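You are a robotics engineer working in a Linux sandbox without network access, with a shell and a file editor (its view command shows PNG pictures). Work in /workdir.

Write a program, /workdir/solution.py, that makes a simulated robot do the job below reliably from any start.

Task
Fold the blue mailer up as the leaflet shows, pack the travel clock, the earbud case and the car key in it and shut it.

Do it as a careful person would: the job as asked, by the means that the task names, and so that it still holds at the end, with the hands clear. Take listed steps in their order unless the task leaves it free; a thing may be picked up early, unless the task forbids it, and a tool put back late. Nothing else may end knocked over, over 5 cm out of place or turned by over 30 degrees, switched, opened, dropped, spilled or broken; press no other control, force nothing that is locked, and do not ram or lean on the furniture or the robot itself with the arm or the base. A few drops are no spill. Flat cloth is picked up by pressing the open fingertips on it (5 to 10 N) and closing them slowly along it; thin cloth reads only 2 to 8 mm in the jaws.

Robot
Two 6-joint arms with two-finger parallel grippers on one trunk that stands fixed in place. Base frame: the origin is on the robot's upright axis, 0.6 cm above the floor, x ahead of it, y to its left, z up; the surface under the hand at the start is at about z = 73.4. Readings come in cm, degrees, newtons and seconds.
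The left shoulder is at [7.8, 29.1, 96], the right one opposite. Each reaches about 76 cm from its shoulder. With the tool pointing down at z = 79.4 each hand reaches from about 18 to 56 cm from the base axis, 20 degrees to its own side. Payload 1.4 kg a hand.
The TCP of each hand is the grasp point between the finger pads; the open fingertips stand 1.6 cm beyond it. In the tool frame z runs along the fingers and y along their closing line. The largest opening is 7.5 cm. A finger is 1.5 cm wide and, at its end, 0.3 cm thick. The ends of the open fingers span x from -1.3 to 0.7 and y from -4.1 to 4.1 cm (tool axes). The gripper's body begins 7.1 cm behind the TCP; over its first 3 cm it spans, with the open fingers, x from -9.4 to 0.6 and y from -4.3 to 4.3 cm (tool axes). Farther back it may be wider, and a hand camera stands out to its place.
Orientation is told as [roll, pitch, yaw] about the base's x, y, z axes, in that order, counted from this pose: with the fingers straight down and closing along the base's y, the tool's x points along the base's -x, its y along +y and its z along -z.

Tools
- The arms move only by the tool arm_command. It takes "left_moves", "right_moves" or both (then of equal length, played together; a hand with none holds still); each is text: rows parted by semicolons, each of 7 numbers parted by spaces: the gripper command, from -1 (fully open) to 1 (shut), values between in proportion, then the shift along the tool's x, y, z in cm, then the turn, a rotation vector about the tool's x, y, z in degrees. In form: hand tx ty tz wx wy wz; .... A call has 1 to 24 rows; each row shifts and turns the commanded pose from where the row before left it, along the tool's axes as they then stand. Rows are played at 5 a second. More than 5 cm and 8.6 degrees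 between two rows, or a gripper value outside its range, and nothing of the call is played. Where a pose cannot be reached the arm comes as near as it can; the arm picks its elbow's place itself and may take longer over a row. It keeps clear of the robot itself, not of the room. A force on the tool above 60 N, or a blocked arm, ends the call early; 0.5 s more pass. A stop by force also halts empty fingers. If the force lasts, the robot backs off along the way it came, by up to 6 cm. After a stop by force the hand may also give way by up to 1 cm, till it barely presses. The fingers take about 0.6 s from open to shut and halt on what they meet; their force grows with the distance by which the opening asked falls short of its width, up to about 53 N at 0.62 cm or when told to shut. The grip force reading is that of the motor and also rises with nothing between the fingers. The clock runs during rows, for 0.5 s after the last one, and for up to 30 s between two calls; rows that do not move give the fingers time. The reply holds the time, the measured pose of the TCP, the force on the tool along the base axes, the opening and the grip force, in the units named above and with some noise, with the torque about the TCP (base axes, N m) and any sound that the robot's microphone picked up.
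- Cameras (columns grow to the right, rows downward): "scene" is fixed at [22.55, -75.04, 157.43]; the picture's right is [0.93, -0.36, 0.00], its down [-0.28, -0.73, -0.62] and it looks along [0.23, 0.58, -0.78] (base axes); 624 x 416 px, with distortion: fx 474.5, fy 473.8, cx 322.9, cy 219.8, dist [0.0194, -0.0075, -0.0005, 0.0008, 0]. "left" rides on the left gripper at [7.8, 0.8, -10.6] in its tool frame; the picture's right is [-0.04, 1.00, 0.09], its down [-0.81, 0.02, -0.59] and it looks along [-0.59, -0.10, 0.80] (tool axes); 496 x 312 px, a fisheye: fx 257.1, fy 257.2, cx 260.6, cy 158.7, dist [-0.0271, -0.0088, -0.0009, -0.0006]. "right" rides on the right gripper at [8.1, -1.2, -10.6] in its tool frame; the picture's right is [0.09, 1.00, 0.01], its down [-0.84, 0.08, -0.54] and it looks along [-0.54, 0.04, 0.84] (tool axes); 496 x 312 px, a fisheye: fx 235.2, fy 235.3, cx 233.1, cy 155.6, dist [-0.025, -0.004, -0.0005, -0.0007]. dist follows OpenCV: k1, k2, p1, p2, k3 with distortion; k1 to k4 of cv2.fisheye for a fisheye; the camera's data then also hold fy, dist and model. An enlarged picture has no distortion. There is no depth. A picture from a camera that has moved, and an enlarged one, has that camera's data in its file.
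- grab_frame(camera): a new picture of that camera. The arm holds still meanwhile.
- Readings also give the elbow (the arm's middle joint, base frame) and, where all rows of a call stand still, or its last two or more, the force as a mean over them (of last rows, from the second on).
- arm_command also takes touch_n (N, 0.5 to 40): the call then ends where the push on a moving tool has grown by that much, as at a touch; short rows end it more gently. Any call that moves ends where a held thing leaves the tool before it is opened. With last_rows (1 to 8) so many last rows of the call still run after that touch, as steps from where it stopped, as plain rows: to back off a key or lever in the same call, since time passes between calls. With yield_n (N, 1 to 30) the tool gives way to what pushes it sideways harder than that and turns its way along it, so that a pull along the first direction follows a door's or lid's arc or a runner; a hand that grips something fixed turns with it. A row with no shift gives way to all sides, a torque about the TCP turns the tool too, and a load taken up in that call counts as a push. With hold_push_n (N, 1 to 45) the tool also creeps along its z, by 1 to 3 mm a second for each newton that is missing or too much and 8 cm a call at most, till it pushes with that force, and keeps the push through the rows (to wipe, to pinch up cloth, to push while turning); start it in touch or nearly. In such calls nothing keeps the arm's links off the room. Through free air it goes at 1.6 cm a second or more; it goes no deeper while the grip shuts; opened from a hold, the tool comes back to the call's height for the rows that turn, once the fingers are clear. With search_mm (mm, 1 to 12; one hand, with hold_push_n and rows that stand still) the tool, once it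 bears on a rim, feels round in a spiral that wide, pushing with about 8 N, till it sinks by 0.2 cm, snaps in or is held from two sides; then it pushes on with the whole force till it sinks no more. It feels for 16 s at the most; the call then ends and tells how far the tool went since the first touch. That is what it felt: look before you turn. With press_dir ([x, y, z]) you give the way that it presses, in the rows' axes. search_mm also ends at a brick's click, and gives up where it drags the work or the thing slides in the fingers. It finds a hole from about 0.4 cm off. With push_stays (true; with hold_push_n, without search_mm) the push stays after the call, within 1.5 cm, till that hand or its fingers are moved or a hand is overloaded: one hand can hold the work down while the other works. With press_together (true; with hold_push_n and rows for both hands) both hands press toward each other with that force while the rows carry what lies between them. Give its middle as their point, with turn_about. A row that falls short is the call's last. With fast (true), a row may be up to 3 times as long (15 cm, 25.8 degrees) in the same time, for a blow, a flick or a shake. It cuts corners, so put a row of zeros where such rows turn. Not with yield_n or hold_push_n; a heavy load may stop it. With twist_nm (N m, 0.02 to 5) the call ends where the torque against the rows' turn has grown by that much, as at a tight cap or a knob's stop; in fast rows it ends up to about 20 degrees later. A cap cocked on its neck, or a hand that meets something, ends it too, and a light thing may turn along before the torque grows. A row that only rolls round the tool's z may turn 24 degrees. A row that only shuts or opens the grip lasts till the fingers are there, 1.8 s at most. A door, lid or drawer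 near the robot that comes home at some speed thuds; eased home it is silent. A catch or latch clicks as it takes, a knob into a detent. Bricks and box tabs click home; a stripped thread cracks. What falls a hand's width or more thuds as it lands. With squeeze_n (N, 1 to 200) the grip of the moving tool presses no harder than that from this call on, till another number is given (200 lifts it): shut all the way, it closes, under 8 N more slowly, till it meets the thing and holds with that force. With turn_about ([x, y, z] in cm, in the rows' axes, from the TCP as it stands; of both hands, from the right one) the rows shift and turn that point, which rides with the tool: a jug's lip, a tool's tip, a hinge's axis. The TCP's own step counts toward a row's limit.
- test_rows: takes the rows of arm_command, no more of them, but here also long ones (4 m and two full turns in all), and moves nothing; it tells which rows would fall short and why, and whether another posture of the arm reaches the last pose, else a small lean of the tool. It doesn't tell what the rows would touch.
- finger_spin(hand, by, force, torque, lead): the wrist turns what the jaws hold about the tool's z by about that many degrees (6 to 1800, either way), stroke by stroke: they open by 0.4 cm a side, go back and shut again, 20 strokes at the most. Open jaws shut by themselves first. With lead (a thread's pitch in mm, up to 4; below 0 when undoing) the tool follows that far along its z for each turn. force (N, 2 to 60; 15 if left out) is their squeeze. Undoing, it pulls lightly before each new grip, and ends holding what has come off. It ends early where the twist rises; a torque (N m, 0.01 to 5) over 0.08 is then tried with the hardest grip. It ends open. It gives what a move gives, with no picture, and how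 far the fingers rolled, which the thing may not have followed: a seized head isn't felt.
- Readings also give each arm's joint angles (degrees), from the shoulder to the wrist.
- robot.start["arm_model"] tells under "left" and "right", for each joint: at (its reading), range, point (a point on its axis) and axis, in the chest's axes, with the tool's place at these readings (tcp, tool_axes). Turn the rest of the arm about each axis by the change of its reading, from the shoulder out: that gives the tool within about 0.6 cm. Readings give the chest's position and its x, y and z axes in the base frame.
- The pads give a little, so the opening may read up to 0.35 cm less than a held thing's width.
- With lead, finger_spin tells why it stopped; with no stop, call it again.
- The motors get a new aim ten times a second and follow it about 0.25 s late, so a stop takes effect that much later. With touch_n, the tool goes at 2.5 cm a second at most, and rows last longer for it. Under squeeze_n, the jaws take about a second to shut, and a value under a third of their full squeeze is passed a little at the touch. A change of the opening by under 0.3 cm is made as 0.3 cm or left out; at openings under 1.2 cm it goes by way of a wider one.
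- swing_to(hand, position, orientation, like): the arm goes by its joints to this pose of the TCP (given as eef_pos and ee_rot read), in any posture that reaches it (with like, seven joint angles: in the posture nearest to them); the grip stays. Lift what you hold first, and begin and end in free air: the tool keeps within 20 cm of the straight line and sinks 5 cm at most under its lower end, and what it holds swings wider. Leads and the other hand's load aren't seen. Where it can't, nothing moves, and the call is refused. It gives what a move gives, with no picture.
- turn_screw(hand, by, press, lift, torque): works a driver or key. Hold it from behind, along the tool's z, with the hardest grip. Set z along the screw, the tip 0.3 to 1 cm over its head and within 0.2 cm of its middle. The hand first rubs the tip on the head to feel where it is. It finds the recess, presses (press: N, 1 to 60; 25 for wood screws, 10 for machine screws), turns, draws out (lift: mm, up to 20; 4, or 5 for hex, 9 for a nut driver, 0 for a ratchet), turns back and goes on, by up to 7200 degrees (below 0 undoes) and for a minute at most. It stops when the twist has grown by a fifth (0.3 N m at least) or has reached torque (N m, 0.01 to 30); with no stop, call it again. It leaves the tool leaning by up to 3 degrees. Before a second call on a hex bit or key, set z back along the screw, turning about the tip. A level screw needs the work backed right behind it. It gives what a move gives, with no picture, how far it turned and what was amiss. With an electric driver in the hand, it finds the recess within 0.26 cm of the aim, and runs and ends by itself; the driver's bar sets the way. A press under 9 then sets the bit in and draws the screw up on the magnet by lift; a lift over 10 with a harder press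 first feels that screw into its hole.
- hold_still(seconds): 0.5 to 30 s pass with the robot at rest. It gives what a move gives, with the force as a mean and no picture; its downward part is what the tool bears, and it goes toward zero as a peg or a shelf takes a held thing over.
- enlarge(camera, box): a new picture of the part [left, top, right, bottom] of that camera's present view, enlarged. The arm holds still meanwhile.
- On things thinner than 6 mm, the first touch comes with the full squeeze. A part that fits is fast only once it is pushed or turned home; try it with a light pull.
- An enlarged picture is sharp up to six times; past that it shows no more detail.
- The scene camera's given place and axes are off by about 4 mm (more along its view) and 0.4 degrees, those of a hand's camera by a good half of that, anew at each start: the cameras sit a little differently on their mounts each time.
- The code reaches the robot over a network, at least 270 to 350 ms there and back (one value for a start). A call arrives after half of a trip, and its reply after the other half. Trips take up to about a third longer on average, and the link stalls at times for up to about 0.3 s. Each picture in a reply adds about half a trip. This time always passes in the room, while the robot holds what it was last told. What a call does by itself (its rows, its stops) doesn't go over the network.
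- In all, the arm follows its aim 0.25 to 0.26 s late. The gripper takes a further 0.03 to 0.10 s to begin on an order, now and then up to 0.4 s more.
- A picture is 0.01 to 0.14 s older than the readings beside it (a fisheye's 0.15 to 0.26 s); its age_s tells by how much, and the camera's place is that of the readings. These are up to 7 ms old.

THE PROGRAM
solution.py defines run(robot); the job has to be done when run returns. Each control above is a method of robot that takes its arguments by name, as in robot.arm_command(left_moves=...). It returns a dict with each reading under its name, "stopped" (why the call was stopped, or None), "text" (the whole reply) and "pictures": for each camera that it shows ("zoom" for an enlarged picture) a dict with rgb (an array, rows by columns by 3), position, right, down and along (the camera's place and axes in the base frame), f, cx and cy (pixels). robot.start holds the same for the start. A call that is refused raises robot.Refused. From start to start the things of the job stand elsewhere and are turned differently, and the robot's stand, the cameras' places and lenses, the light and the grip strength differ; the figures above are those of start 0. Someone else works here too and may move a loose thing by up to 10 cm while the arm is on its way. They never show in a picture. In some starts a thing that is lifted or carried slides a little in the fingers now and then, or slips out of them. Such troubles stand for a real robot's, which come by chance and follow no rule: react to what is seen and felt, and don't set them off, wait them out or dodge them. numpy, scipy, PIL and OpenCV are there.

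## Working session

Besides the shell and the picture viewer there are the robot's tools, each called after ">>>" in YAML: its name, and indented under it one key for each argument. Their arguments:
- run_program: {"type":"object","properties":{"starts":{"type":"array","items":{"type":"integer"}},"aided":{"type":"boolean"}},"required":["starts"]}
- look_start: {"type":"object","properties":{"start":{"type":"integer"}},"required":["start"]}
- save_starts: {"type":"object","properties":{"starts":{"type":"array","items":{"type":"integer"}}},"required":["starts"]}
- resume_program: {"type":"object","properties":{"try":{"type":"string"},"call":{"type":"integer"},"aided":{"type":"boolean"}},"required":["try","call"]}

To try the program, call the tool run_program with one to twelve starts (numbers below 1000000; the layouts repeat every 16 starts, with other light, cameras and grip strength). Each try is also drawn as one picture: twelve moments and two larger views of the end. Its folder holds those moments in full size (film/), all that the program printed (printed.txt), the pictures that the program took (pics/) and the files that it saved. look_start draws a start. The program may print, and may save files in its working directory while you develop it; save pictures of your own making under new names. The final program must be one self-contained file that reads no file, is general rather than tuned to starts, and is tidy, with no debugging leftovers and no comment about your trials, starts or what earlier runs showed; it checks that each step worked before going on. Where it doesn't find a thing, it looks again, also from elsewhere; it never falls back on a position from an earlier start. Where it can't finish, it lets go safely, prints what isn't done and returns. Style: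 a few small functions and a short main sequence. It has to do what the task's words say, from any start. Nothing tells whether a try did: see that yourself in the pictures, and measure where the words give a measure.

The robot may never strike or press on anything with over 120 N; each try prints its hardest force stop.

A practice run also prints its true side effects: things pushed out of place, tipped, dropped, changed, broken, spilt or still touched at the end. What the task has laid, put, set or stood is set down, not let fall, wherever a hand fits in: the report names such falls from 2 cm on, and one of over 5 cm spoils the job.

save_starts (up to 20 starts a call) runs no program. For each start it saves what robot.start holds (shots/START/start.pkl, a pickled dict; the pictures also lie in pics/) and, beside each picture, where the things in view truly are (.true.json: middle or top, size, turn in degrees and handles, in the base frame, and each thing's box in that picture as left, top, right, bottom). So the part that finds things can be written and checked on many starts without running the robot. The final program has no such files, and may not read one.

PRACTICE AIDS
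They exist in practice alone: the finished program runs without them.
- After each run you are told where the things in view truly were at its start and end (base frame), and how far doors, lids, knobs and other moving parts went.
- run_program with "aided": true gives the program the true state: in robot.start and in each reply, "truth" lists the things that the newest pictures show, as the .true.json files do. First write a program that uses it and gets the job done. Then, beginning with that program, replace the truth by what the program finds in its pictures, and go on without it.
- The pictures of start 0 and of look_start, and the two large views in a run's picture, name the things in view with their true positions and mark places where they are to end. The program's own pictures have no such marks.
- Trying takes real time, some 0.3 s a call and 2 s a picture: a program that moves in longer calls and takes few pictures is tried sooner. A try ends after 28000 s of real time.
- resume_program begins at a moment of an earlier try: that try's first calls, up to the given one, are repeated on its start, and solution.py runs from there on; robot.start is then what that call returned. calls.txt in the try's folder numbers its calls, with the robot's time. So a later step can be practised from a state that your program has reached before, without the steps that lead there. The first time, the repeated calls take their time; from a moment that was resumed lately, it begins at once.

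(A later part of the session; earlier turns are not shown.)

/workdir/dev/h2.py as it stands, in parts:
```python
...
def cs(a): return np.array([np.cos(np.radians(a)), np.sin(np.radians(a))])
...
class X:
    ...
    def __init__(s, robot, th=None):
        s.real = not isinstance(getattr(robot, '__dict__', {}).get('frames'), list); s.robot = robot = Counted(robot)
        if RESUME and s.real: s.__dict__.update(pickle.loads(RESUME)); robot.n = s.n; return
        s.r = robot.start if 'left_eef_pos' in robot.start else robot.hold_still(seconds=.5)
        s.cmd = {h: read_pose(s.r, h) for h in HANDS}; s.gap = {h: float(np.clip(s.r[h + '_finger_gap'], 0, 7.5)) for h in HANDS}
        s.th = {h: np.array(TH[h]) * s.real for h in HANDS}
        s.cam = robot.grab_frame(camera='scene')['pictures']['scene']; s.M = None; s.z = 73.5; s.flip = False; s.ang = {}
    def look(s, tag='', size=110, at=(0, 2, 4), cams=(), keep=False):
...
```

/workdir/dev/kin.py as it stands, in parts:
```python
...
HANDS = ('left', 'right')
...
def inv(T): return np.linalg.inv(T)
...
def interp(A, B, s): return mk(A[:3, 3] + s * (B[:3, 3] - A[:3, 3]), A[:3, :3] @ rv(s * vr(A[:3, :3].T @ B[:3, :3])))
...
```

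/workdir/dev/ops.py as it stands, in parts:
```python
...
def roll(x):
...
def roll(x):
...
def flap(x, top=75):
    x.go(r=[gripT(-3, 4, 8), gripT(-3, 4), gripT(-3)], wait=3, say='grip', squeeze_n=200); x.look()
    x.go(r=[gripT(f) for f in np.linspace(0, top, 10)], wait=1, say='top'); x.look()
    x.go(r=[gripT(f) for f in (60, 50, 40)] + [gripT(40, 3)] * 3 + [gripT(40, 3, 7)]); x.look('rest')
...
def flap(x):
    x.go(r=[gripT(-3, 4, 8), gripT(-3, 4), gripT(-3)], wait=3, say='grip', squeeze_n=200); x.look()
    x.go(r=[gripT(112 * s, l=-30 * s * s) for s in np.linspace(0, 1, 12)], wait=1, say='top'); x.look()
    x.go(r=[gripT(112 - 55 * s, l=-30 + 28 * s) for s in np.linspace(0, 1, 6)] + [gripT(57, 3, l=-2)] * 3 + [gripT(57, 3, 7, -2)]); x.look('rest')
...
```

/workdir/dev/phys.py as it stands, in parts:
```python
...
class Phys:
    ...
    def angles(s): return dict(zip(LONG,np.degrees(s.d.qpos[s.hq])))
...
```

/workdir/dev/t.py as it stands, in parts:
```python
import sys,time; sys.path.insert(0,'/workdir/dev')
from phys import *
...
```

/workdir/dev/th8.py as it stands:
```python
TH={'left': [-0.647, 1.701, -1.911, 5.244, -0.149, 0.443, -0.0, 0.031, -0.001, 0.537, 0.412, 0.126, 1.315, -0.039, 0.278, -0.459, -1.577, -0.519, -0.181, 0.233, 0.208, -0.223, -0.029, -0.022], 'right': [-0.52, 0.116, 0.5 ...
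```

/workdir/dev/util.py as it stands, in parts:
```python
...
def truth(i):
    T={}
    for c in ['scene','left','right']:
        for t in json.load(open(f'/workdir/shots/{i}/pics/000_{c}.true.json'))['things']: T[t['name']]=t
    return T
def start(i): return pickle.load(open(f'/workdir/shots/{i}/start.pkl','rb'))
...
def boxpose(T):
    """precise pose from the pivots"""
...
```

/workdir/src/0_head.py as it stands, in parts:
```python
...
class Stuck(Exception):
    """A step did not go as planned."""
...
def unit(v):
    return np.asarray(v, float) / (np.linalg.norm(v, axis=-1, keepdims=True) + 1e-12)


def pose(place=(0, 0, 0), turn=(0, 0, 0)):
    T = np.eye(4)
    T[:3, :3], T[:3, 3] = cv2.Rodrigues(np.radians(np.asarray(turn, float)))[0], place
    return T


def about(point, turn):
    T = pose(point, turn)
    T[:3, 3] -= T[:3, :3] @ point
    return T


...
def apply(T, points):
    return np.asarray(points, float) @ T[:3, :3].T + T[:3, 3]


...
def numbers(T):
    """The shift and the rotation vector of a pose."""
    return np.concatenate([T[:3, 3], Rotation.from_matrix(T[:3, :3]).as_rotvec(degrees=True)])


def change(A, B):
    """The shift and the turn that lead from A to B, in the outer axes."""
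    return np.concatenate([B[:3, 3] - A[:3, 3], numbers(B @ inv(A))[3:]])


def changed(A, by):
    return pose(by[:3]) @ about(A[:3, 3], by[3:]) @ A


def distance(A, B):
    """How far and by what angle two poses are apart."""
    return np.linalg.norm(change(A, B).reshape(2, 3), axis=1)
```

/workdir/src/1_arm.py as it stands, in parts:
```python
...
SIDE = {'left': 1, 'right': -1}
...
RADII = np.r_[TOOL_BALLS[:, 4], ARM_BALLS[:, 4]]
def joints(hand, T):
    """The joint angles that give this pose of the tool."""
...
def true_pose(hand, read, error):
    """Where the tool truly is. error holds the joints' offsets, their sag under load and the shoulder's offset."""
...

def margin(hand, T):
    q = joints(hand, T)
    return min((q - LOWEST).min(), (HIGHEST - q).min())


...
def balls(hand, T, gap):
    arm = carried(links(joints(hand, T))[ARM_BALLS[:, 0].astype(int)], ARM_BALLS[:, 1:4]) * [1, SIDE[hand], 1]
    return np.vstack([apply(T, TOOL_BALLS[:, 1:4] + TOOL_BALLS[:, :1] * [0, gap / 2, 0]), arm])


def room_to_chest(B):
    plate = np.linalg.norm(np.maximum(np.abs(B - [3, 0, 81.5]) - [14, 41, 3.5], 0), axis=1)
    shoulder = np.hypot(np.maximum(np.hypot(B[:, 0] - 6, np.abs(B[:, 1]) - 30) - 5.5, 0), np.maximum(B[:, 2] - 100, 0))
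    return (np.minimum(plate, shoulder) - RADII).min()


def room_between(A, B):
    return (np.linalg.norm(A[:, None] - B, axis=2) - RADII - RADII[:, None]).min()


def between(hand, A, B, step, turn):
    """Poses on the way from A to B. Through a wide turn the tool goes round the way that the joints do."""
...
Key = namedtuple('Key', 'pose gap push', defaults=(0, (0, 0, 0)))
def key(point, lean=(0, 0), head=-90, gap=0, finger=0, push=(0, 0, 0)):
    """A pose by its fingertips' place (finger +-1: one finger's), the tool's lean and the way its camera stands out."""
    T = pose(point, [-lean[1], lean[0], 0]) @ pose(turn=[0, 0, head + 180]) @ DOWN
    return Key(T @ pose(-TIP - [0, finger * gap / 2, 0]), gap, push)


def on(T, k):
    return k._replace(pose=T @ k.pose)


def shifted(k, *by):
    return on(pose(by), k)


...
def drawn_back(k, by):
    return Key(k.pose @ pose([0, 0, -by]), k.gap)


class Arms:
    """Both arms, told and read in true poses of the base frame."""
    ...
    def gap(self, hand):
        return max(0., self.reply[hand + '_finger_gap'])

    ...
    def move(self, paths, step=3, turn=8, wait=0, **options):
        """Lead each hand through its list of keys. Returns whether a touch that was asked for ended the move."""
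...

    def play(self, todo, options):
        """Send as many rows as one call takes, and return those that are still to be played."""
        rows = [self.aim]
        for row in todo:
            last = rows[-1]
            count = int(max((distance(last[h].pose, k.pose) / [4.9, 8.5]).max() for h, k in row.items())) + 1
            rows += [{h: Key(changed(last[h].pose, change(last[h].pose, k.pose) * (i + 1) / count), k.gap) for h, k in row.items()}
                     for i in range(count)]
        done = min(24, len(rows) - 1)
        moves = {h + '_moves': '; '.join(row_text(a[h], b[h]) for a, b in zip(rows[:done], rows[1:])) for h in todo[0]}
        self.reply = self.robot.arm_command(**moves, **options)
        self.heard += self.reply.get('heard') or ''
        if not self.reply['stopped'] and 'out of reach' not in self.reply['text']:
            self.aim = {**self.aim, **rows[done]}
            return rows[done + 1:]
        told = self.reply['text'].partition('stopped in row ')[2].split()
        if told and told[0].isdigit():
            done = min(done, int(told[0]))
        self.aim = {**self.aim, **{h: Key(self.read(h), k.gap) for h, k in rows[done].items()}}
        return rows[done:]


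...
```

```bash
cd /workdir/src; cat > 2_mailer.py <<'E'
# ---------------------------------------------------------------- the mailer's model

Panel = namedtuple('Panel', 'parent pivot axis corners')


def cut_blank():
    """The panels of the flat blank. The names of the paired ones end in + or -, after the sign of their u."""
    def both(half):
        return np.array(half + [(-u, v) for u, v in half[::-1]])

    panels = {'base': Panel(None, (0, 0), (0, 0), both([(9.83, -5.9), (9.83, 5.9)])),
              'front': Panel('base', (0, -5.9), (-1, 0), both([(9.48, -12.19), (9.48, -5.9)])),
              'back': Panel('base', (0, 5.9), (1, 0), both([(9.48, 5.9), (9.48, 12.21)])),
              'lid': Panel('back', (0, 12.21), (1, 0), both([(8.72, 12.21), (8.72, 23.67)])),
              'flap': Panel('lid', (0, 23.67), (1, 0), both([(8.26, 23.67), (8.26, 27.3), (7.97, 28.35), (7.1, 29.18), (6.05, 29.43)]))}
    ear = np.array([(9.48, 6.24), (14.6, 6.24), (15.03, 6.66), (15.03, 10.44), (12.5, 11.84), (9.48, 12)])
    wing = [(8.69, 12.54), (9.6, 12.67), (10.6, 13.08), (11.7, 13.95), (13, 15.45), (14.14, 17.38), (14.14, 21.15), (8.69, 23.03)]
    for sign, s in (('+', 1), ('-', -1)):
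        for name, parent, corners in (
                ('front ear', 'front', ear[::-1] * [1, -1]), ('back ear', 'back', ear), ('wing', 'lid', wing),
                ('outer', 'base', [(9.83, -6.06), (16.12, -6.06), (16.12, 6.06), (9.83, 6.06)]),
                ('top', 'outer' + sign, [(16.12, -5.66), (16.82, -5.63), (16.82, 5.63), (16.12, 5.66)]),
                ('inner', 'top' + sign, [(16.82, -5.63), (22.96, -5.32), (22.96, 5.32), (16.82, 5.63)])):
            panels[name + sign] = Panel(parent, (s * corners[0][0], 0), (0, -s), (np.array(corners) * [s, 1])[::s])
    return panels


def rim_of(corners, spacing):
    """Points along a polygon, each with its outward normal."""
    points, normals = [], []
    for a, b in zip(corners, np.roll(corners, -1, 0)):
        count = max(1, round(np.linalg.norm(b - a) / spacing))
        points += [[*(a + (b - a) * (i + .5) / count), 0] for i in range(count)]
        normals += [unit([b[1] - a[1], a[0] - b[0], 0])] * count
    return np.array(points), np.array(normals)


def outside(corners, points):
    """How far points lie outside a convex polygon; negative within it."""
    normals = unit((np.roll(corners, -1, 0) - corners)[:, ::-1] * [1, -1])
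    return (points[..., :2] @ normals.T - (corners * normals).sum(1)).max(-1)


def outline_of(panels):
    points, normals = map(np.vstack, zip(*[rim_of(p.corners, .4) for p in panels]))
    free = np.min([outside(p.corners, points + d * normals) for p in panels for d in (.2, .9)], 0) > .1
    return points[free], normals[free]


def fill_of(corners):
    grid = np.array(list(product(range(-23, 24), range(-12, 30), [0])))
    return np.vstack([grid[outside(corners, grid) < -.3], rim_of(corners, 1)[0]])


PANELS = cut_blank()
HINGES = list(PANELS)[1:]
OUTLINE, OUTWARD = outline_of(PANELS.values())
FILL = {name: fill_of(p.corners) for name, p in PANELS.items()}


def fold(name, angles):
    """Where the given angles of the hinges take a panel."""
    p = PANELS[name]
    if p.parent is None:
        return np.eye(4)
    return fold(p.parent, angles) @ about([*p.pivot, 0], np.array([*p.axis, 0]) * angles.get(name, 0))


def spot(name, angles, *point):
    """A point of the flat blank after folding; angles lists those of the hinges from the base out to its panel."""
    chain = [name]
    while len(chain) < len(angles):
        chain.insert(0, PANELS[chain[0]].parent)
    return apply(fold(name, dict(zip(chain, angles))), point)


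E
cat > 3_camera.py <<'E'
# ---------------------------------------------------------------- pictures

class Picture:
    """A picture with its lens, and the readings of the arms as it was taken."""

    def __init__(self, arms, camera, box=None):
        reply = arms.robot.grab_frame(camera=camera) if box is None else arms.robot.enlarge(camera=camera, box=box)
        self.camera, self.data = camera, reply['pictures'][camera if box is None else 'zoom']
        self.hands = {h: Key(arms.read(h), arms.gap(h)) for h in HANDS}
        self.given = np.eye(4)
        self.given[:3] = np.transpose([self.data[k] for k in ('right', 'down', 'along', 'position')])
        self.given = pose(*numbers(self.given).reshape(2, 3))
        self.pose = self.placed(arms.error[camera])

    def placed(self, error):
        """The camera's true pose, given the errors of its arm and of its mount."""
        T = self.given @ pose(error[-6:-3], error[-3:])
        if self.camera == 'scene':
            return T
        read = self.hands[self.camera].pose
        return true_pose(self.camera, read, error) @ inv(read) @ T

    def pixels(self, points, camera_pose=None):
        d = self.data
        x, y, z = np.moveaxis(apply(inv(self.pose if camera_pose is None else camera_pose), points), -1, 0)
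        if d.get('model') == 'fisheye':
            off = np.hypot(x, y) + 1e-9
            angle = np.minimum(np.arctan2(off, z), 1.5)
            gain = angle * np.polyval([*d['dist'][::-1], 1], angle ** 2) / off
        else:
            z = np.maximum(z, .1)
            square, (k1, k2) = np.minimum((x * x + y * y) / z ** 2, 1), d.get('dist', (0, 0))[:2]
            gain = (1 + k1 * square + k2 * square ** 2) / z
        return np.stack([d['cx'] + d['f'] * gain * x, d['cy'] + d.get('fy', d['f']) * gain * y], -1)

    def colours(self, blur=.7):
        return cv2.GaussianBlur(self.data['rgb'].astype(np.float32), (0, 0), blur)


def blueness(rgb):
    return (rgb[..., 2] - rgb[..., 0]) / (rgb[..., 2] + rgb[..., 0] + 20)


def sample(image, pixels, beyond=0):
    return map_coordinates(image, [pixels[..., 1], pixels[..., 0]], order=1, cval=beyond)


def from_above(picture, z, middle, half, scale):
    """The picture laid on a level plane, rows along x and columns along y; black where it shows nothing."""
    xs, ys = [m + np.arange(-h * scale, h * scale + 1) / scale for m, h in zip(middle, half)]
    pixels = picture.pixels(np.stack(np.broadcast_arrays(xs[:, None], ys, z), -1)).astype(np.float32)
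    return cv2.remap(picture.colours(), pixels, None, cv2.INTER_LINEAR)


# ---------------------------------------------------------------- the flat blank as a calibration target

ERROR_SIZES = np.r_[[2] * 6, .3, .3, .3, 1, 1, 1, [1] * 6, [.2] * 6]


def find_blank(pictures, z):
    """The rough pose of the flat blank, or None: its shape is slid over what is blue as seen from above."""
    middle, half = np.array([40, 0]), np.array([60, 90])
    blue = np.array([blueness(from_above(p, z, middle, half, 1)) for p in pictures])
    votes = ((blue > .2).sum(0) - (blue < -.15).sum(0)) / np.maximum(1, ((blue > .2) | (blue < -.15)).sum(0))
    found = []
    for yaw in range(-180, 180, 3):
        shape = np.zeros((63, 63), np.float32)
        for p in PANELS.values():
            corners = p.corners @ pose(turn=[0, 0, yaw])[:2, :2].T + 31
            cv2.fillConvexPoly(shape, np.int32(corners[:, ::-1] * 16), 1, shift=4)
        match = cv2.matchTemplate(votes.astype(np.float32), shape, cv2.TM_CCORR) / shape.sum()
        found.append((match.max(), yaw, *np.unravel_index(match.argmax(), match.shape)))
    match, yaw, *cell = max(found)
    return pose([*(middle - half + cell + 31), z], [0, 0, yaw]) if match > .45 else None


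def sight_blank(picture, blank, reaches):
    """The camera's pose in the blank's frame from the blank's outline, and weights that tell how sure it is; or None."""
    blue, camera, points = blueness(picture.colours()), inv(blank) @ picture.pose, OUTLINE + [0, 0, .15]
    for reach in reaches:
        at = picture.pixels(points, camera)
        across = unit((picture.pixels(points + .1 * np.cross([0, 0, 1], OUTWARD), camera) - at)[:, ::-1] * [-1, 1])
        steps = np.arange(-reach - 2, reach + 2.1, .25)
        line = sample(blue, at[:, None] + steps[:, None] * across[:, None])
        drop = np.where((line[:, :-16] > .1) & (line[:, 16:] < -.06), line[:, 5:-11] - line[:, 11:-5], 0)
        seen = drop.max(1) > .08
        if seen.sum() < 70:
            return None
        edge = at + steps[8:-8][drop.argmax(1)][:, None] * across

        def misses(x):
            off = picture.pixels(points[seen], camera @ pose(x[:3], x[3:])) - edge[seen]
            return np.r_[(off * across[seen]).sum(1), x * reach / 30]
        fit = least_squares(misses, np.zeros(6), loss='soft_l1', f_scale=reach / 6, max_nfev=8)
        camera = camera @ pose(fit.x[:3], fit.x[3:])
    if np.median(np.abs(fit.fun)) > .6:
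        return None
    spread = 3 * inv(fit.jac.T @ fit.jac) + np.diag([.04] * 3 + [.12] * 3) ** 2
    return camera, inv(np.linalg.cholesky(spread))


def fit_errors(arms, pictures, blank, reaches):
    """Set the errors of arms and cameras so that all pictures agree. Returns the blank's pose and the share that do."""
    sights = [(p, *s) for p in pictures if (s := sight_blank(p, blank, reaches))]

    def parts(x):
        return {'left': x[:24], 'right': x[24:48], 'scene': x[48:54]}, blank @ pose(x[54:57], [0, 0, x[57]])

    def misses(x):
        error, M = parts(x)
        return np.r_[np.ravel([weights @ numbers(inv(M @ camera) @ p.placed(error[p.camera])) for p, camera, weights in sights]),
                     x / np.r_[ERROR_SIZES, ERROR_SIZES, .4, .4, .8, .4, .4, .4, 5, 5, 2, 10]]
    x = np.r_[arms.error['left'], arms.error['right'], arms.error['scene'], 0, 0, 0, 0]
    slopes = (np.array([misses(x + .01 * d) for d in np.eye(58)]) - misses(x)).T / .01
    fit = least_squares(misses, x, lambda _: slopes.copy(), loss='soft_l1', f_scale=2, max_nfev=30)
    arms.error, blank = parts(fit.x)
    for p in pictures:
        p.pose = p.placed(arms.error[p.camera])
    return blank, (np.abs(fit.fun[:-58]).reshape(-1, 6).max(1) < 6).sum() / len(pictures)


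E
cd ../dev; cat > L.py <<'E'
import glob,pickle,sys,time,json,os
sys.path.insert(0,'/workdir/dev')
for _f in sorted(glob.glob('/workdir/src/*.py')): exec(compile(open(_f).read(),_f,'exec'))
np.set_printoptions(suppress=True,linewidth=200,precision=2)
from PIL import Image
def mkpic(camera,data,hands,error=None):
    class A:
        class robot:
            grab_frame=staticmethod(lambda camera:{'pictures':{camera:data}})
        read=staticmethod(lambda h:hands[h][0]); gap=staticmethod(lambda h:hands[h][1])
    A.error=error or {'left':np.zeros(24),'right':np.zeros(24),'scene':np.zeros(6)}
    return Picture(A,camera)
def armsof(r):
    class R: start=r
    return Arms(R)
def picof(r,camera):
    a=armsof(r); return mkpic(camera,r['pictures'][camera],{h:(a.read(h),a.gap(h)) for h in HANDS})
def show(ims,cols=4,out='/workdir/pics/a.png'):
    H=max(i.shape[0] for i in ims); W=max(i.shape[1] for i in ims); O=np.zeros((H*-(-len(ims)//cols),W*cols,3),'u1')
    for k,i in enumerate(ims): i=np.clip(i,0,255); O[k//cols*H:,k%cols*W:][:i.shape[0],:i.shape[1]]=i if i.ndim==3 else i[...,None]
    Image.fromarray(O).save(out)
E
cat > /tmp/a.py <<'E'
import sys; sys.path.insert(0,'/workdir/dev')
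from L import *
import util as U
for i in list(range(16))+[16,23,27,40]:
    s=U.start(i); t=time.time(); M=find_blank([picof(s,c) for c in s['pictures']],74); M0=U.boxpose(U.truth(i))
    print(i,None if M is None else change(M0,M)[[0,1,5]].round(1),end='; ')
print(time.time()-t)
Lg=pickle.load(open('/workdir/runs/005_start8/cal.pkl','rb')); s=U.start(8); exec(open('th8.py').read())
for sel in (slice(None),slice(0,None,2),slice(1,None,2)):
    P=[picof(s,'scene')]+[picof(r,r['h']) for r in Lg[sel]]; a=armsof(s); M=find_blank([picof(s,c) for c in s['pictures']],74); M0=U.boxpose(U.truth(8))
    for re in ((40,30,20,12,8,5,3,3),(8,4,3,3)):
        t=time.time(); M,sh=fit_errors(a,P,M,re); print(change(M0,M),sh,time.time()-t)
    for h in HANDS:
        D=np.array([change(true_pose(h,r['cmd'],np.array(TH[h])),true_pose(h,r['cmd'],a.error[h])) for r in Lg if r['h']==h]); print('  ',h,D.mean(0),D.std(0),a.error[h][18:])
E
python3 /tmp/a.py
```

```text
0 [-1.4  0.7 -1.9]; 1 [-0.7  1.8  0.9]; 2 [ 1.  -0.5  0.4]; 3 [-0.9  1.8  1.3]; 4 [ 2.  -1.3  1.8]; 5 [ 0.6 -0.3  1.6]; 6 [-0.8 -0.5 -1.1]; 7 [ 1.1 -0.1  2.9]; 8 [-1.1 -0.6 -1.7]; 9 [ 2.3 -0.1 -0.9]; 10 [-1.4 -0.   0.7]; 11 [-0.9  0.2  0.9]; 12 [ 0.3  0.3 -2.4]; 13 [ 1.2  0.5 -3.6]; 14 [-1.1 -0.4 -1.7]; 15 [-2.6 -1.  -1.7]; 16 [0.6 0.7 4.1]; 23 [ 1.1 -0.1 -0.2]; 27 [-2.9  1.2  0.9]; 40 [ 0.9 -1.6 -1.7]; 0.05065488815307617
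[-0.18  0.38 -0.36  0.    0.   -0.11] 0.9344262295081968 4.294314384460449
[-0.15  0.4  -0.41  0.    0.   -0.11] 0.9344262295081968 2.4303488731384277
   left [-0.1   0.43 -0.4   0.09  0.02 -0.15] [0.09 0.07 0.05 0.14 0.11 0.02] [ 0.18 -0.01  0.26 -0.07  0.14  0.07]
   right [-0.14  0.37 -0.41  0.06  0.15 -0.09] [0.03 0.04 0.04 0.07 0.11 0.07] [-0.08  0.05 -0.12 -0.28 -0.08 -0.06]
[-0.19  0.36 -0.31  0.    0.   -0.11] 0.9032258064516129 2.2675437927246094
[-0.16  0.38 -0.37  0.    0.   -0.11] 0.9032258064516129 1.2855277061462402
   left [-0.15  0.39 -0.39  0.06  0.03 -0.16] [0.06 0.08 0.05 0.13 0.07 0.  ] [ 0.19  0.03  0.26 -0.05  0.15  0.07]
   right [-0.16  0.35 -0.36  0.01  0.11 -0.05] [0.05 0.05 0.04 0.09 0.12 0.06] [-0.11  0.06 -0.09 -0.23 -0.04 -0.01]
[-0.15  0.42 -0.35  0.    0.   -0.11] 0.967741935483871 2.370788097381592
[-0.12  0.45 -0.4   0.    0.   -0.11] 0.967741935483871 1.2335200309753418
   left [ 0.01  0.48 -0.47  0.09  0.03 -0.16] [0.12 0.08 0.06 0.11 0.1  0.02] [ 0.18  0.05  0.16 -0.06  0.12  0.05]
   right [-0.12  0.39 -0.36  0.09  0.14 -0.15] [0.02 0.05 0.03 0.09 0.12 0.07] [-0.09  0.02 -0.1  -0.31 -0.12 -0.09]
```

```bash
cd /workdir/src; python3 - <<'E'
s=open('1_arm.py').read()
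s=s.replace('''def margin(hand, T):
    q = joints(hand, T)
''','''def margin(hand, T, offsets=0):
    q = joints(hand, T) - offsets
''')
s=s.replace('''    def play(self, todo''','''    def sync(self, hand):
        """In free air the tool rests at its commanded pose; bring the record of that pose in line with it."""
        off = change(self.aim[hand].pose, self.read(hand))
        share = 1 if (np.abs(off) > np.repeat([.5, 1.3], 3)).any() else .2
        self.aim[hand] = Key(changed(self.aim[hand].pose, share * off), self.aim[hand].gap)

    def play(self, todo''')
open('1_arm.py','w').write(s)
E
cat > 5_cell.py <<'E'
# ---------------------------------------------------------------- the work cell

EYES = ((21, 27, 30), (40, 37, 24))  # where the left hand's camera goes to see the mailer; z is over the table


def gaze(eye, target, gap=7.5):
    """The pose at which a hand's camera stands at the eye and sees the target past its fingertips."""
    ray = unit(np.subtract(target, eye))
    T = pose(eye)
    T[:3, 1], T[:3, 2] = unit(np.cross([0, 0, 1], ray)), ray
    T[:3, 0] = np.cross(T[:3, 1], ray)
    return Key(T @ pose(turn=[0, 19, 0]) @ pose([-8, 0, 10.6]), gap)


class Cell:
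    """What is known of the table and the mailer, and the hands' moves in the mailer's frame."""

    def __init__(self, robot):
        self.arms, self.random = Arms(robot), np.random.default_rng(0)
        self.box, self.angles, self.mirrored = None, dict.fromkeys(HINGES, 0.), False
        self.level, self.ahead = 74., 0.  # height of the card on the table; how much farther out the table makes us work
        self.held = dict.fromkeys(HANDS)

    def hand(self, role):
        return role if role in HANDS else HANDS[(role == 'r') != self.mirrored]

    def hinge(self, name):
        return name.translate(str.maketrans('+-', '-+')) if self.mirrored else name

    def angle(self, name):
        return self.angles[self.hinge(name)]

    def expect(self, angles):
        self.angles.update({self.hinge(name): angle for name, angle in angles.items()})

    def station(self, x, y, yaw):
        T = pose([x + self.ahead, y, self.level], [0, 0, yaw])
        return MIRROR_Y @ T @ MIRROR_X if self.mirrored else T

    def placed(self, role, k, box=None):
        """A key in the base frame. Keys for 'l' and 'r' are in the mailer's frame, those for 'left' and 'right' are not."""
        if role in HANDS:
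            return k
        M = (self.box if box is None else box) @ (MIRROR_X if self.mirrored else np.eye(4))
        return Key(M @ k.pose @ (MIRROR_Y if self.mirrored else np.eye(4)), k.gap, M[:3, :3] @ k.push)

    def go(self, role, *keys, **options):
        return self.arms.move({self.hand(role): [self.placed(role, k) for k in keys]}, **options)

    def ease(self, role, *keys, box=None):
        """How well a hand gets to all these keys; below zero it does not."""
        hand, worst = self.hand(role), 9
        for k in keys:
            T = self.placed(role, k, box).pose
            worst = min(worst, margin(hand, T, self.arms.error[hand][:6]) / 4 - 1)
            worst = min(worst, room_to_chest(balls(hand, T, k.gap)) - 1.5) if worst > 0 else worst
        return worst

    def travel(self, role, k):
        """Go to a key through free air, by a detour if the straight way is not clear."""
        hand, k = self.hand(role), self.placed(role, k)
        other, start = HANDS[hand == 'left'], self.arms.pose(hand)
        neighbour = balls(other, self.arms.pose(other), self.arms.gap(other))
        card = cKDTree([[0, 0, 0]] if self.box is None else np.vstack([apply(self.box @ fold(n, self.angles), FILL[n]) for n in PANELS]))

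        def room(T):
            B = balls(hand, T, max(k.gap, self.arms.gap(hand)))
            return min(room_to_chest(B), room_between(B, neighbour), (card.query(B)[0] - RADII).min(),
                       (B[:, 2] - RADII).min() - self.level - 1.5, margin(hand, T, self.arms.error[hand][:6]) / 3 + 2)

        def lack(stops):
            worst = 0
            for T in (T for A, B in zip([start] + stops, stops) for T in between(hand, A, B, 3, 12)):
                worst = max(worst, min(2.5, *(free + .2 * distance(T, end) @ [1, .2] for end, free in ends)) - .4 - room(T))
                if worst >= least:
                    break
            return worst
        ends, way, least = [(T, room(T)) for T in (start, k.pose)], None, 2
        straight = between(hand, start, k.pose, 3, 12)
        for spread in np.arange(150) ** .6:
            via = changed(straight[self.random.integers(len(straight))], spread * self.random.normal([0, 0, .3, 0, 0, 0], [.6] * 3 + [1] * 3))
            stops = [via, k.pose] if spread else [k.pose]
            if least > 0 and (short := lack(stops)) < least:
                way, least = stops, short
        if way is None:
            raise Stuck('no free way for the %s hand' % hand)
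        self.go(hand, *[Key(T, k.gap) for T in way], step=4.5, wait=1)
        self.arms.sync(hand)

    def let_go(self, role):
        """Open the jaws a little and draw the tool back along itself."""
        hand = self.hand(role)
        here = Key(self.arms.pose(hand), min(7.5, self.arms.gap(hand) + (2.5 if self.arms.gap(hand) > .1 else 0)))
        self.held[hand], self.arms.trim[hand] = None, np.zeros(6)
        back = max((by for by in (2, 4, 6, 7.5) if self.ease(hand, drawn_back(here, by)) > -1), default=0)
        self.go(hand, here, here, here, drawn_back(here, back), squeeze_n=200)

    def stand_by(self, role, eye=0):
        hand = self.hand(role)
        if self.held[hand]:
            self.let_go(hand)
        x, y, z = EYES[eye]
        self.travel(hand, gaze([x + self.ahead, y * SIDE[hand], z + self.level], [40 + self.ahead, 3 * SIDE[hand], 5 + self.level]))

    def check_grip(self, role, what, least=.1, most=.5):
        if not least < self.arms.gap(self.hand(role)) < most:
            raise Stuck('the %s is not in the jaws' % what)
        self.held[self.hand(role)] = what

    def overview(self):
        """The scene camera's picture, enlarged round the mailer."""
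        points = np.vstack([apply(self.box @ fold(n, self.angles), FILL[n]) for n in PANELS])
        pixels = self.scene.pixels(np.vstack([points + [x, y, 0] for x, y in product((-4, 4), repeat=2)]))
        size = self.scene.data['rgb'].shape[1::-1]
        return Picture(self.arms, 'scene', np.clip([pixels.min(0), pixels.max(0)], 0, size).ravel().tolist())

    def pictures(self, eyes=(1, 0)):
        pictures = []
        for hand in sorted(HANDS, key=lambda h: -self.arms.pose(h)[2, 3]):
            for eye in [None] if self.held[hand] else eyes:
                if eye is not None:
                    self.stand_by(hand, eye)
                pictures.append(Picture(self.arms, hand))
        return pictures + [self.overview()]


def calibration_views(c, hand, count=18):
    """Pictures of the flat blank from poses like those that the folding will use."""
    here, keys = Picture(c.arms, hand), []
    mount, outline = inv(c.arms.pose(hand)) @ here.pose, apply(c.box, OUTLINE[::5])
    height, width = here.data['rgb'].shape[:2]
    for attempt in range(6000):
        x, y, z, lean_x, lean_y, head = c.random.uniform([28, -10, 8, -45, -10, 60], [50, 28, 22, 10, 60, 230])
        k = key([x, y * SIDE[hand], z + c.level], (lean_x, lean_y * SIDE[hand]), head * SIDE[hand], 7.5)
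        pixels = here.pixels(outline, k.pose @ mount) / [width, height]
        if len(keys) < count and (np.abs(pixels - [.5, .25]) < [.42, .25]).all(1).mean() > .55 - attempt / 8000 and c.ease(hand, k) > 1.5:
            keys.append(k)
    pictures = [here]
    while keys:
        keys.sort(key=lambda k: -distance(k.pose, c.arms.pose(hand)) @ [2, 1])
        c.travel(hand, keys.pop())
        pictures.append(Picture(c.arms, hand))
    c.stand_by(hand)
    return pictures


def calibrate(c):
    """Find the blank, and measure on it where the hands and the cameras truly are."""
    for attempt in range(3):
        pictures = []
        for eye, hand in product((1, 0), HANDS):
            c.stand_by(hand, eye)
            pictures.append(Picture(c.arms, hand))
        c.scene = Picture(c.arms, 'scene')
        c.box = find_blank(pictures + [c.scene], c.level)
        if c.box is None:
            continue
        pictures += [c.overview()] + calibration_views(c, 'left') + calibration_views(c, 'right') + [c.scene]
        for reaches in ((40, 30, 20, 12, 8, 5, 3, 3), (10, 5, 3, 3)):
            c.box, agreeing = fit_errors(c.arms, pictures, c.box, reaches)
        c.level = c.box[2, 3]
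        if agreeing > .75:
            return
    raise Stuck('the flat mailer could not be made out')


E
cat > 7_fold.py <<'E'
# ---------------------------------------------------------------- laying the blank ready

SIDEWAYS, HALF_TURNED, FACING = (38, -1, 8), (43, -1, -45), (39.5, 0, -90)  # stations of the mailer: x, y, yaw
# Inner corners of the outline in which a fingertip can push: u, v and the range of the ways that it can push.
NOOKS = [(15.5, 6.3, 180, 270), (15.5, -6.3, 90, 180), (11.2, 12.6, 140, 260), (8.8, 23.6, 180, 255), (0, -11.7, 45, 90)]


def pushes():
    """Pushes on the flat blank, in complex numbers: the nook, the way, and the blank's turn and shift along the push."""
    middle, gyration, rows = 6.3j, 14., []
    for (u, v, first, last), share, side, length in product(NOOKS, np.linspace(0, 1, 7), (1, -1), (2, 4, 7, 11, 16)):
        nook, way = complex(side * u, v), cs(first + share * (last - first)) @ [side, 1j]
        centre = middle + 1j * way * gyration ** 2 / ((np.conj(nook - middle) * way).imag + 1e-6)
        turns = np.exp(1j * np.linspace(0, length, 6) / abs(nook - centre) * np.sign((np.conj(nook - centre) * way).imag))
        rows.append((nook, way, turns, centre * (1 - turns)))
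    return map(np.array, zip(*rows))


def flat(T):
    return complex(*T[:2, 0]), complex(*T[:2, 3])


def at_station(c, station, far=2.5, angle=7):
    return (distance(c.box, c.station(*station)) < [far, angle]).all()


def shove(c):
    """Make the first of the two pushes that bring the flat blank nearest to its station."""
    nooks, ways, turns, shifts = pushes()
    (turn, shift), (goal_turn, goal_shift), rim = flat(c.box), flat(c.station(*SIDEWAYS)), OUTLINE[::12, :2] @ [1, 1j]
    limit = max(62.5 + c.ahead, (turn * rim + shift).real.max())

    def outcome(turn, shift):
        tips, turn, shift = shift + turn * (turns * nooks[:, None] + shifts), turn * turns, shift + turn * shifts
        trouble = np.maximum(0, (turn[..., None] * rim + shift[..., None]).real.max((1, 2)) - limit) * 2
        trouble += 99 * ((np.hypot(tips.real - 6, np.abs(tips.imag) - 30) > 60) | (tips.real < 24) | (c.table.depth(tips) < 3)).any(1)
        trouble += 9 * np.maximum(0, 6 - c.table.depth(shift + 6.3j * turn)[:, -1])
        off = np.abs(shift - goal_shift + 6.3j * (turn - goal_turn))[:, -1], 16 * np.angle(turn[:, -1] / goal_turn)
        return turn[:, -1], shift[:, -1], tips, trouble, np.hypot(*off)
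    next_turns, next_shifts, tips, trouble, miss = outcome(turn, shift)
    after = [np.add(*outcome(t, s)[3:]).min() if bad < 99 else 0 for t, s, bad in zip(next_turns, next_shifts, trouble)]
    for i in np.argsort(trouble + .5 * miss + np.minimum(miss, np.add(after, 1)))[:60]:
        entry = tips[i, 0] + 2.2 * turn * clearest_way(nooks[i])
        path = [(entry, 5, 0), (entry, 1, 0), (entry, -.15, 3)] + [(tip, -.15, 3) for tip in tips[i]]
        options = [(hand, [key([p.real, p.imag, c.level + z], lean * unit([6 - entry.real, 30 * SIDE[hand] - entry.imag]), head, push=(0, 0, -f))
                           for p, z, f in path]) for hand, lean, head in product(HANDS, (0, -12, 15, 30), range(0, 360, 30))]
        hand, keys = max(options, key=lambda o: min(3, c.ease(o[0], *o[1][::2])) - 20 * o[1][0].pose[2, 2])
        if c.ease(hand, *keys) > 0:
            c.travel(hand, keys[0])
            c.go(hand, *keys[1:3], step=1.5, wait=2)
            pull = 3 * turn * ways[i] * turns[i]
            c.go(hand, *[k._replace(push=(f.real, f.imag, -3)) for k, f in zip(keys[3:], pull)], step=1.2, wait=1)
            c.box = pose([next_shifts[i].real, next_shifts[i].imag, c.level], [0, 0, np.angle(next_turns[i], deg=True)])
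            return c.let_go(hand)
    raise Stuck('no hand gets at the blank')


def clearest_way(nook):
    ways = np.exp(1j * np.radians(np.arange(0, 360, 10)))
    points = np.c_[(nook + 2.2 * ways).real, (nook + 2.2 * ways).imag]
    return ways[np.min([outside(p.corners, points) for p in PANELS.values()], 0).argmax()]


# ---------------------------------------------------------------- ways to handle the card

def pin(c, role, point, lean, force):
    """Hold the card down with a fingertip."""
    c.travel(role, key([*point, 7], lean, 180))
    c.go(role, *[key([*point, z], lean, 180) for z in (2, 1, .5)],
         *[key([*point, .15], lean, 180, push=(0, 0, -f)) for f in np.linspace(0, force, 4)], wait=1)


def unpin(c, role, point, lean):
    c.go(role, *[key([*point, z], lean, 180) for z in (0, 0, 1, 8)])


def prise(c, role, hinge, out, length, head, push=8, lift=5):
    """Bend a flat panel up: a fingertip presses on its cut edge and takes it along by friction."""
    way = cs(out)

    def at(far, z, along=0, up=0):
        return key([*(hinge + far * way), z], 7 * way, head, 4, np.sign(cs(head - 90) @ way), [*along * way, up])
    c.travel(role, at(length + .5, 6))
    c.go(role, at(length + .5, 1), wait=1)
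    c.go(role, *[at(length + .5, -.15, 0, -7)] * 2, *[at(length, -.15, -push, -f) for f in (7, 6, 5, 4, 3)], step=.5, wait=1)
    c.go(role, *[at(*(length * cs(a) - [0, .15]), *(lift * min(1, a / 30) * cs(a + 90) - push * cs(a))) for a in np.linspace(0, 65, 9)])
    c.go(role, at(*(length + 2.5) * cs(45)), at(length + 2, 9))


def grip(hinge, out, head, slant, angle, far=2.5, gap=0, rise=None):
    """The jaws round a panel that stands up by this angle, that far from its hinge; rise is the tool's own angle."""
    way, tilt = cs(out), 90 - (angle if rise is None else rise)
    T = pose(np.add(hinge, far * np.r_[cs(angle)[0] * way, cs(angle)[1]]), [-tilt * way[1], tilt * way[0], 0])
    return on(T, key([0, 0, 0], slant * cs(head), head, gap))


def pinch(c, role, name, handle, angle, least_rise=33):
    rise = max(least_rise, angle)
    c.travel(role, grip(*handle, angle + 6, 9.5, 3.5, rise + 6))
    c.go(role, *[grip(*handle, angle + 3, far, gap, rise) for far, gap in ((7.5, 3.5), (5, 3), (2.5, 2), (2.5, 0))],
         step=1.3, wait=3, squeeze_n=200)
    c.check_grip(role, name)


def carry(c, role, k, station):
    """Slide the mailer to a station, or as far toward it as the hand can go."""
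    by = change(c.box, c.station(*station))
    boxes = [changed(c.box, s * by) for s in np.linspace(0, 1, 9)]
    while len(boxes) > 1 and c.ease(role, k, box=boxes[-1]) < -.5:
        boxes.pop()
    c.go(c.hand(role), *[c.placed(role, shifted(k, 0, 0, .25), box) for box in boxes], step=2, turn=5, wait=1)
    c.box = boxes[-1]
    c.check_grip(role, c.held[c.hand(role)])


# ---------------------------------------------------------------- the front and the back wall

FRONT_HANDLE, FRONT_HOLD = ((-2, -5.9, 0), -90, 180, 12), ((-5.3, -5.9, 0), -90, 180, 35)
BASE_PIN = (-2, -3), (-8, -42)


def flap_handle(back):
    return (-1, *([5.9, 0] + 17.77 * cs(back))), 90, 180, 6


def prise_front(c):
    pin(c, 'l', (-3, -1.5), (-5, 28), 20)
    prise(c, 'r', np.array([-3, -5.9]), -90, 6.29, 180)
    unpin(c, 'l', (-3, -1.5), (-5, 28))
    c.expect({'front': 28})


def prise_flap(c):
    pin(c, 'r', (-3, 20), (-12, -26), 20)
    prise(c, 'l', np.array([-3, 23.67]), 90, 5.76, 180)
    unpin(c, 'r', (-3, 20), (-12, -26))
    c.expect({'flap': 28})


def raise_back(c):
    """Pull the back wall up by the lid's flap."""
    pinch(c, 'l', 'flap', flap_handle(c.angle('back') + .65 * c.angle('lid')), sum(map(c.angle, ('back', 'lid', 'flap'))))
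    carry(c, 'l', grip(*flap_handle(0), 33), SIDEWAYS)
    c.expect({'back': 0, 'lid': 0, 'flap': 33})
    c.look()
    pin(c, 'r', *BASE_PIN, 13)
    c.go('l', *[grip(*flap_handle(b), 33 + .47 * b)._replace(push=[0, *(1.3 * cs(b + 90) + np.interp(b, [30, 90], [5, 2]) * cs(b))])
                for b in np.linspace(0, 118, 24)], step=2, wait=1)
    c.go('l', *[shifted(grip(*flap_handle(b), 50 + .3 * b), 0, 0, .5) for b in np.linspace(110, 62, 6)],
         *[grip(*flap_handle(62), 70, far, 6) for far in (2.5, 2.5, 2.5, 9)])
    c.held[c.hand('l')] = None
    leave_base(c)
    c.expect({'back': 60, 'flap': 5})


def leave_base(c):
    c.go('r', *[key([-2, v, z], (-8, -43), 180) for v, z in ((-3, 0), (-3, 1), (-9, 4.5), (-18, 7))])


def crease_back(c):
    """Bend the back wall nearly flat onto the base, so that it springs back to upright."""
    def at(angle, force=0, off=0):
        return key(spot('back', [angle], -2, 11.2, -.3) + [0, off, .4 * off], (-5, np.interp(angle, [55, 135], [62, 8])), 180,
                   push=(0, -.2 * force, -force))
    start = min(75, c.angle('back'))
    c.travel('l', at(start - 15, off=3))
    pin(c, 'r', *BASE_PIN, 13)
    c.go('l', *[at(a) for a in np.linspace(start - 15, 132, 12)], wait=1)
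    leave_base(c)
    c.go('l', *[at(*step) for step in ((143, 6), (150, 16), (157, 22), (163, 25))], step=.3, wait=2)
    c.go('l', *[at(a) for a in np.linspace(145, 65, 12)], at(65, off=8))
    c.expect({'back': 92})


def raise_front(c):
    """Crease the front wall, and begin to turn the mailer by it toward the robot."""
    pinch(c, 'r', 'front wall', FRONT_HANDLE, c.angle('front'))
    c.go('r', *[shifted(grip(*FRONT_HANDLE, a), 0, 0, .3) for a in (*np.linspace(max(33, c.angle('front')), 105, 12), 105, 90, 75, 60)])
    carry(c, 'r', grip(*FRONT_HANDLE, 57), HALF_TURNED)
    c.let_go('r')
    c.expect({'front': 54})


def face_robot(c):
    """Bring the mailer before the robot by its front wall, with the hand and grip that get it farthest."""
    for hand in HANDS:
        if c.held[hand]:
            c.stand_by(hand)
            c.look()
    angle, by = c.angle('front'), change(c.box, c.station(*FACING))

    def merit(option):
        role, handle = option
        eases = [c.ease(role, grip(*handle, angle + 6, 9.5), grip(*handle, angle))]
        eases += [c.ease(role, grip(*handle, max(angle, 80)), box=changed(c.box, s * by)) for s in np.linspace(0, 1, 7)]
        return np.minimum.accumulate(np.clip(eases, -.5, 1)).sum()
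    role, handle = max(((role, ((-s * u, -5.9, 0), -90, 90 + 90 * s, slant)) for role, s, (u, slant) in
                        product('lr', (1, -1), ((2, 12), (4, 22), (5, 34), (0, 0)))), key=merit)
    pinch(c, role, 'front wall', handle, angle)
    c.go(role, *[grip(*handle, a) for a in np.linspace(angle, max(angle, 80), 5)])
    carry(c, role, grip(*handle, max(angle, 80)), FACING)
    c.go(role, *[grip(*handle, a) for a in np.linspace(max(angle, 80), max(angle, 62), 4)])
    c.let_go(role)


# ---------------------------------------------------------------- the ears and the side walls

# The tool's lean (u, v) and heading at an ear's angle.
EAR_POSTURES = {'back': [(-37, 60, 4, -70), (0, 60, 2, -75), (45, 50, -10, -90), (90, 38, -35, -105), (130, 25, -45, -95)],
                'front': [(0, 15, -28, -160), (45, 30, -20, -130), (90, 30, -15, -135), (120, 30, 0, -165), (150, 35, 3, -170)]}


def hold_front(c, force=4):
    """The left hand holds the front wall upright, and by it the mailer."""
    if c.held[c.hand('l')] != 'front wall' or c.arms.gap(c.hand('l')) < .1:
        for role in 'rl':
            if c.held[c.hand(role)]:
                release_front(c, role)
                c.look()
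        pinch(c, 'l', 'front wall', FRONT_HOLD, c.angle('front'), 60)
        c.go('l', *[grip(*FRONT_HOLD, a)._replace(push=(0, 0, -4)) for a in np.linspace(max(60, c.angle('front')), 90, 5)], wait=1)
        c.expect({'front': 88})
        c.grasp = c.placed('l', grip(*FRONT_HOLD, 90))
        c.look()
    c.go(c.hand('l'), c.grasp._replace(push=(0, 0, -force)))


def release_front(c, role):
    c.let_go(role)
    if max(c.angle('outer+'), c.angle('outer-')) < 80:
        c.expect({'front': 54})


def fold_ear(c, wall):
    name, postures = wall + ' ear+', np.array(EAR_POSTURES[wall])

    def at(angle, off=0, away=0):
        *lean, head = [np.interp(angle, postures[:, 0], column) for column in postures.T[1:]]
        return key(spot(name, [87, angle], 13.9, 8.9 if wall == 'back' else -8.9, -.5 - off) + [away, 0, .6 * away], lean, head)
    hold_front(c)
    start = min(70, c.angle(name))
    c.travel('r', at(start, 1.5, 6))
    c.go('r', at(start, 1.5), *[at(a) for a in np.linspace(start, 152, 16)], wait=2)
    c.go('r', *[at(a) for a in np.linspace(135, 75, 4)], at(75, 0, 8))
    c.expect({name: 84})


def side_handle(outer):
    return np.insert([9.83, 0] + 6.99 * cs(outer), 1, -1.5), 0, -90, 15


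def prise_side(c):
    hold_front(c, 15)
    prise(c, 'r', np.array([16.82, -1.5]), 0, 6.14, -90, 9, 3)
    hold_front(c)
    c.expect({'inner+': 28})


def raise_side(c):
    hold_front(c)
    outer, rise = c.angle('outer+'), sum(map(c.angle, ('outer+', 'top+', 'inner+')))
    pinch(c, 'r', 'side flap', side_handle(outer), rise)
    c.go('r', *[grip(*side_handle(o), e) for o, e in np.linspace((outer, max(33, rise)), (85, 85), 9)], wait=1)
    c.go('r', *[grip(*side_handle(o), 80) for o in (65, 45)], *[grip(*side_handle(45), 80, far, 4) for far in (2.5, 2.5, 9)])
    c.held[c.hand('r')] = None
    c.expect({'outer+': 34, 'inner+': 27})


def nudge_back(c):
    """Set the back wall upright by a push on the lid's wing."""
    def at(angle, away=0):
        return key(spot('back', [angle], 12.3, 19.3, -.4) + [away, 0, 0], (45, -8), -90)
    hold_front(c)
    c.travel('r', at(68, 5))
    c.go('r', *[at(a) for a in (68, 75, 85, 91, 91, 82)], at(82, 5))
    c.expect({'back': 88})


def roll_side(c):
    """Push the side flap up and over the ears, gather it between the jaws and press its tabs home with the palm."""
    def at(outer, top, inner, far, lean, gap=None, off=0):
        point = spot('inner+', [outer, top, inner], 16.82 + far, -1.5, -.25 - off)
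        return key(point, (lean, -28), -90, 10.05 - point[0] if gap is None else gap, 1)

    def palm(z, gap, force=0):
        return key([9.5, 3, z], (0, -47), -90, gap, push=(0, 0, -force))
    hold_front(c, 5)
    outer, inner = c.angle('outer+'), c.angle('top+') + c.angle('inner+')
    c.travel('r', shifted(at(outer, 0, inner, 3, 55, 0, 2), 3, 0, 3))
    c.go('r', at(outer, 0, inner, 3, 55, 0, 2),
         *[at(outer + (90 - outer) * s, 0, inner, 3 - .8 * s, 55 - 35 * s, 4.5 * s * s) for s in np.linspace(0, 1, 7)])
    c.go('r', *[at(90, 78 * s, inner + (57 - inner) * min(1, 2 * s), 2.2 + 2.2 * s, 20 - 26 * s, 4.5) for s in np.linspace(0, 1, 10)])
    c.go('r', *[at(90, 78 - 10 * s, 57 + 55 * s, 4.4 - .7 * s, 6 * s * s - 6) for s in np.linspace(0, 1, 9)], wait=1)
    c.arms.heard = ''
    c.go('r', key([9.5, -1.5, 2.8], (0, -28)), wait=3, squeeze_n=200)
    c.expect({'outer+': 45, 'top+': 25, 'inner+': 65})
    c.check_grip('r', 'side wall', .4, 1.3)
    c.go('r', *[key([9.5, -1.5, 2.8], (0, -28), -90, 1.7)] * 3, palm(2.4, 1.7), step=1)
    c.go('r', palm(2.4, 0), wait=5, squeeze_n=6)
    for z, force in ((1.7, 0), (1.3, 4), (1.1, 10), (1.1, 16), (1.1, 21)):
        if c.arms.heard.count('click') < 2:
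            c.go('r', palm(z, 0, force), step=.3, wait=1)
    c.go('r', palm(1.5, 0), *[palm(1.7, 3)] * 3, palm(5, 3), key([9.5, -1.5, 9], (0, -28), -90, 3), squeeze_n=200)
    c.held[c.hand('r')] = None
    if 'click' in c.arms.heard:
        c.expect({'outer+': 90, 'top+': 80, 'inner+': 100, 'front ear+': 90, 'back ear+': 90})


E
cd ../dev; cat > /tmp/a.py <<'E'
import sys; sys.path.insert(0,'/workdir/dev')
from L import *
for e in EYES+((24,30,28),(25,33,26),(38,38,20),(45,36,22),(20,15,30),(30,15,36)):
    k=gaze(np.add(e,[0,0,74]),[40,3,79]); print(e,k.pose[:3,3],joints('left',k.pose).round(),round(margin('left',k.pose)),round(room_to_chest(balls('left',k.pose,7.5)),1))
E
python3 /tmp/a.py; grep -h "LOOK" ../runs/042*/printed.txt | cut -c1-110 | tail -32
```

```text
(21, 27, 30) [28.69 17.29 99.2 ] [ 24. -21. 121.  51.  76. -24.] 37 8.1
(40, 37, 24) [40.   23.97 95.43] [ -3.  16.  95.  72.  48. -94.] 16 20.9
(24, 30, 28) [30.43 19.15 97.85] [ 15. -18. 123.  49.  67. -39.] 39 10.1
(25, 33, 26) [30.76 21.48 96.79] [  6. -18. 126.  49.  58. -51.] 39 11.3
(38, 38, 20) [38.75 24.79 92.81] [ -7.  15. 105.  65.  42. -96.] 22 18.6
(45, 36, 22) [43.03 23.03 93.93] [  -2.   28.   82.   80.   47. -105.] 8 22.9
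(20, 15, 30) [29.97  9.02 97.57] [ 42.  -2. 108.  50.  95.  10.] 38 12.8
(30, 15, 36) [ 35.99   7.81 100.57] [ 37.  26.  65.  81.  88. -13.] 7 21.4
LOOK  [39.   4.7] 73.5 -177.1 tilt 0  #2
LOOK  [39.   4.7] 73.5 -177.1 tilt 0  #4
LOOK held [39.    4.68] 73.5 -177.3 tilt 0  #6
LOOK top [39.    4.68] 73.5 -177.3 tilt 0 F=56 #10
LOOK rel [39.    4.68] 73.5 -177.3 tilt 0 F=25 #12
LOOK held [39.03  4.72] 73.5 -177.3 tilt 0  #16
LOOK top [39.03  4.72] 73.5 -177.3 tilt 0 flap=59 #20
LOOK rel [39.03  4.72] 73.5 -177.3 tilt 0 flap=27 #22
LOOK grip [39.03  4.72] 73.5 -177.3 tilt 0 flap=32 #25
LOOK carried [38.39  1.13] 73.7 171.5 tilt 1 lbe=1 li=61 lo=1 lt=1 #28
LOOK held [38.44  1.04] 73.5 172.0 tilt 0  #30
LOOK  [38.38  0.94] 73.6 171.6 tilt 1 B=28 flap=14 lid=11 #32
LOOK  [38.3  0.9] 73.5 171.2 tilt 0 B=87 flap=-21 lid=8 #34
LOOK  [38.22  0.84] 73.5 170.4 tilt 0 B=116 flap=-34 lid=5 #36
LOOK free [38.16  0.72] 73.5 169.8 tilt 0 B=54 flap=1 lid=1 #38
LOOK at [38.17  0.71] 73.5 169.7 tilt 0  #40
LOOK  [38.17  0.71] 73.5 169.7 tilt 0 B=128 #42
LOOK out [38.17  0.79] 73.5 169.9 tilt 0  #44
LOOK  [38.17  0.79] 73.5 169.9 tilt 0 B=139 lbe=-5 rbe=-5 #46
LOOK  [38.17  0.79] 73.5 169.9 tilt 0 B=146 lbe=-20 rbe=-20 #48
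LOOK  [38.17  0.79] 73.5 169.9 tilt 0 B=152 lbe=-37 rbe=-37 #50
LOOK  [38.17  0.81] 73.5 169.7 tilt 0 B=162 lbe=-74 rbe=-74 #52
LOOK rest [38.01  1.09] 73.5 169.3 tilt 0 B=94 lbe=-37 rbe=-37 #54
LOOK grip [37.89  0.99] 73.5 169.3 tilt 0 B=92 F=32 #56
LOOK up [38.08  0.8 ] 73.6 168.3 tilt 0 F=98 #59
LOOK carried [43.08  1.24] 73.7 -135.9 tilt 1 B=90 F=54 #62
LOOK free [43.07  1.21] 73.5 -136.1 tilt 0 F=50 #65
LOOK grip [43.16  1.14] 73.5 -135.8 tilt 0 B=89 F=53 #67
LOOK carried [39.6  -0.24] 73.5 -91.7 tilt 0 B=87 F=80 #70
```

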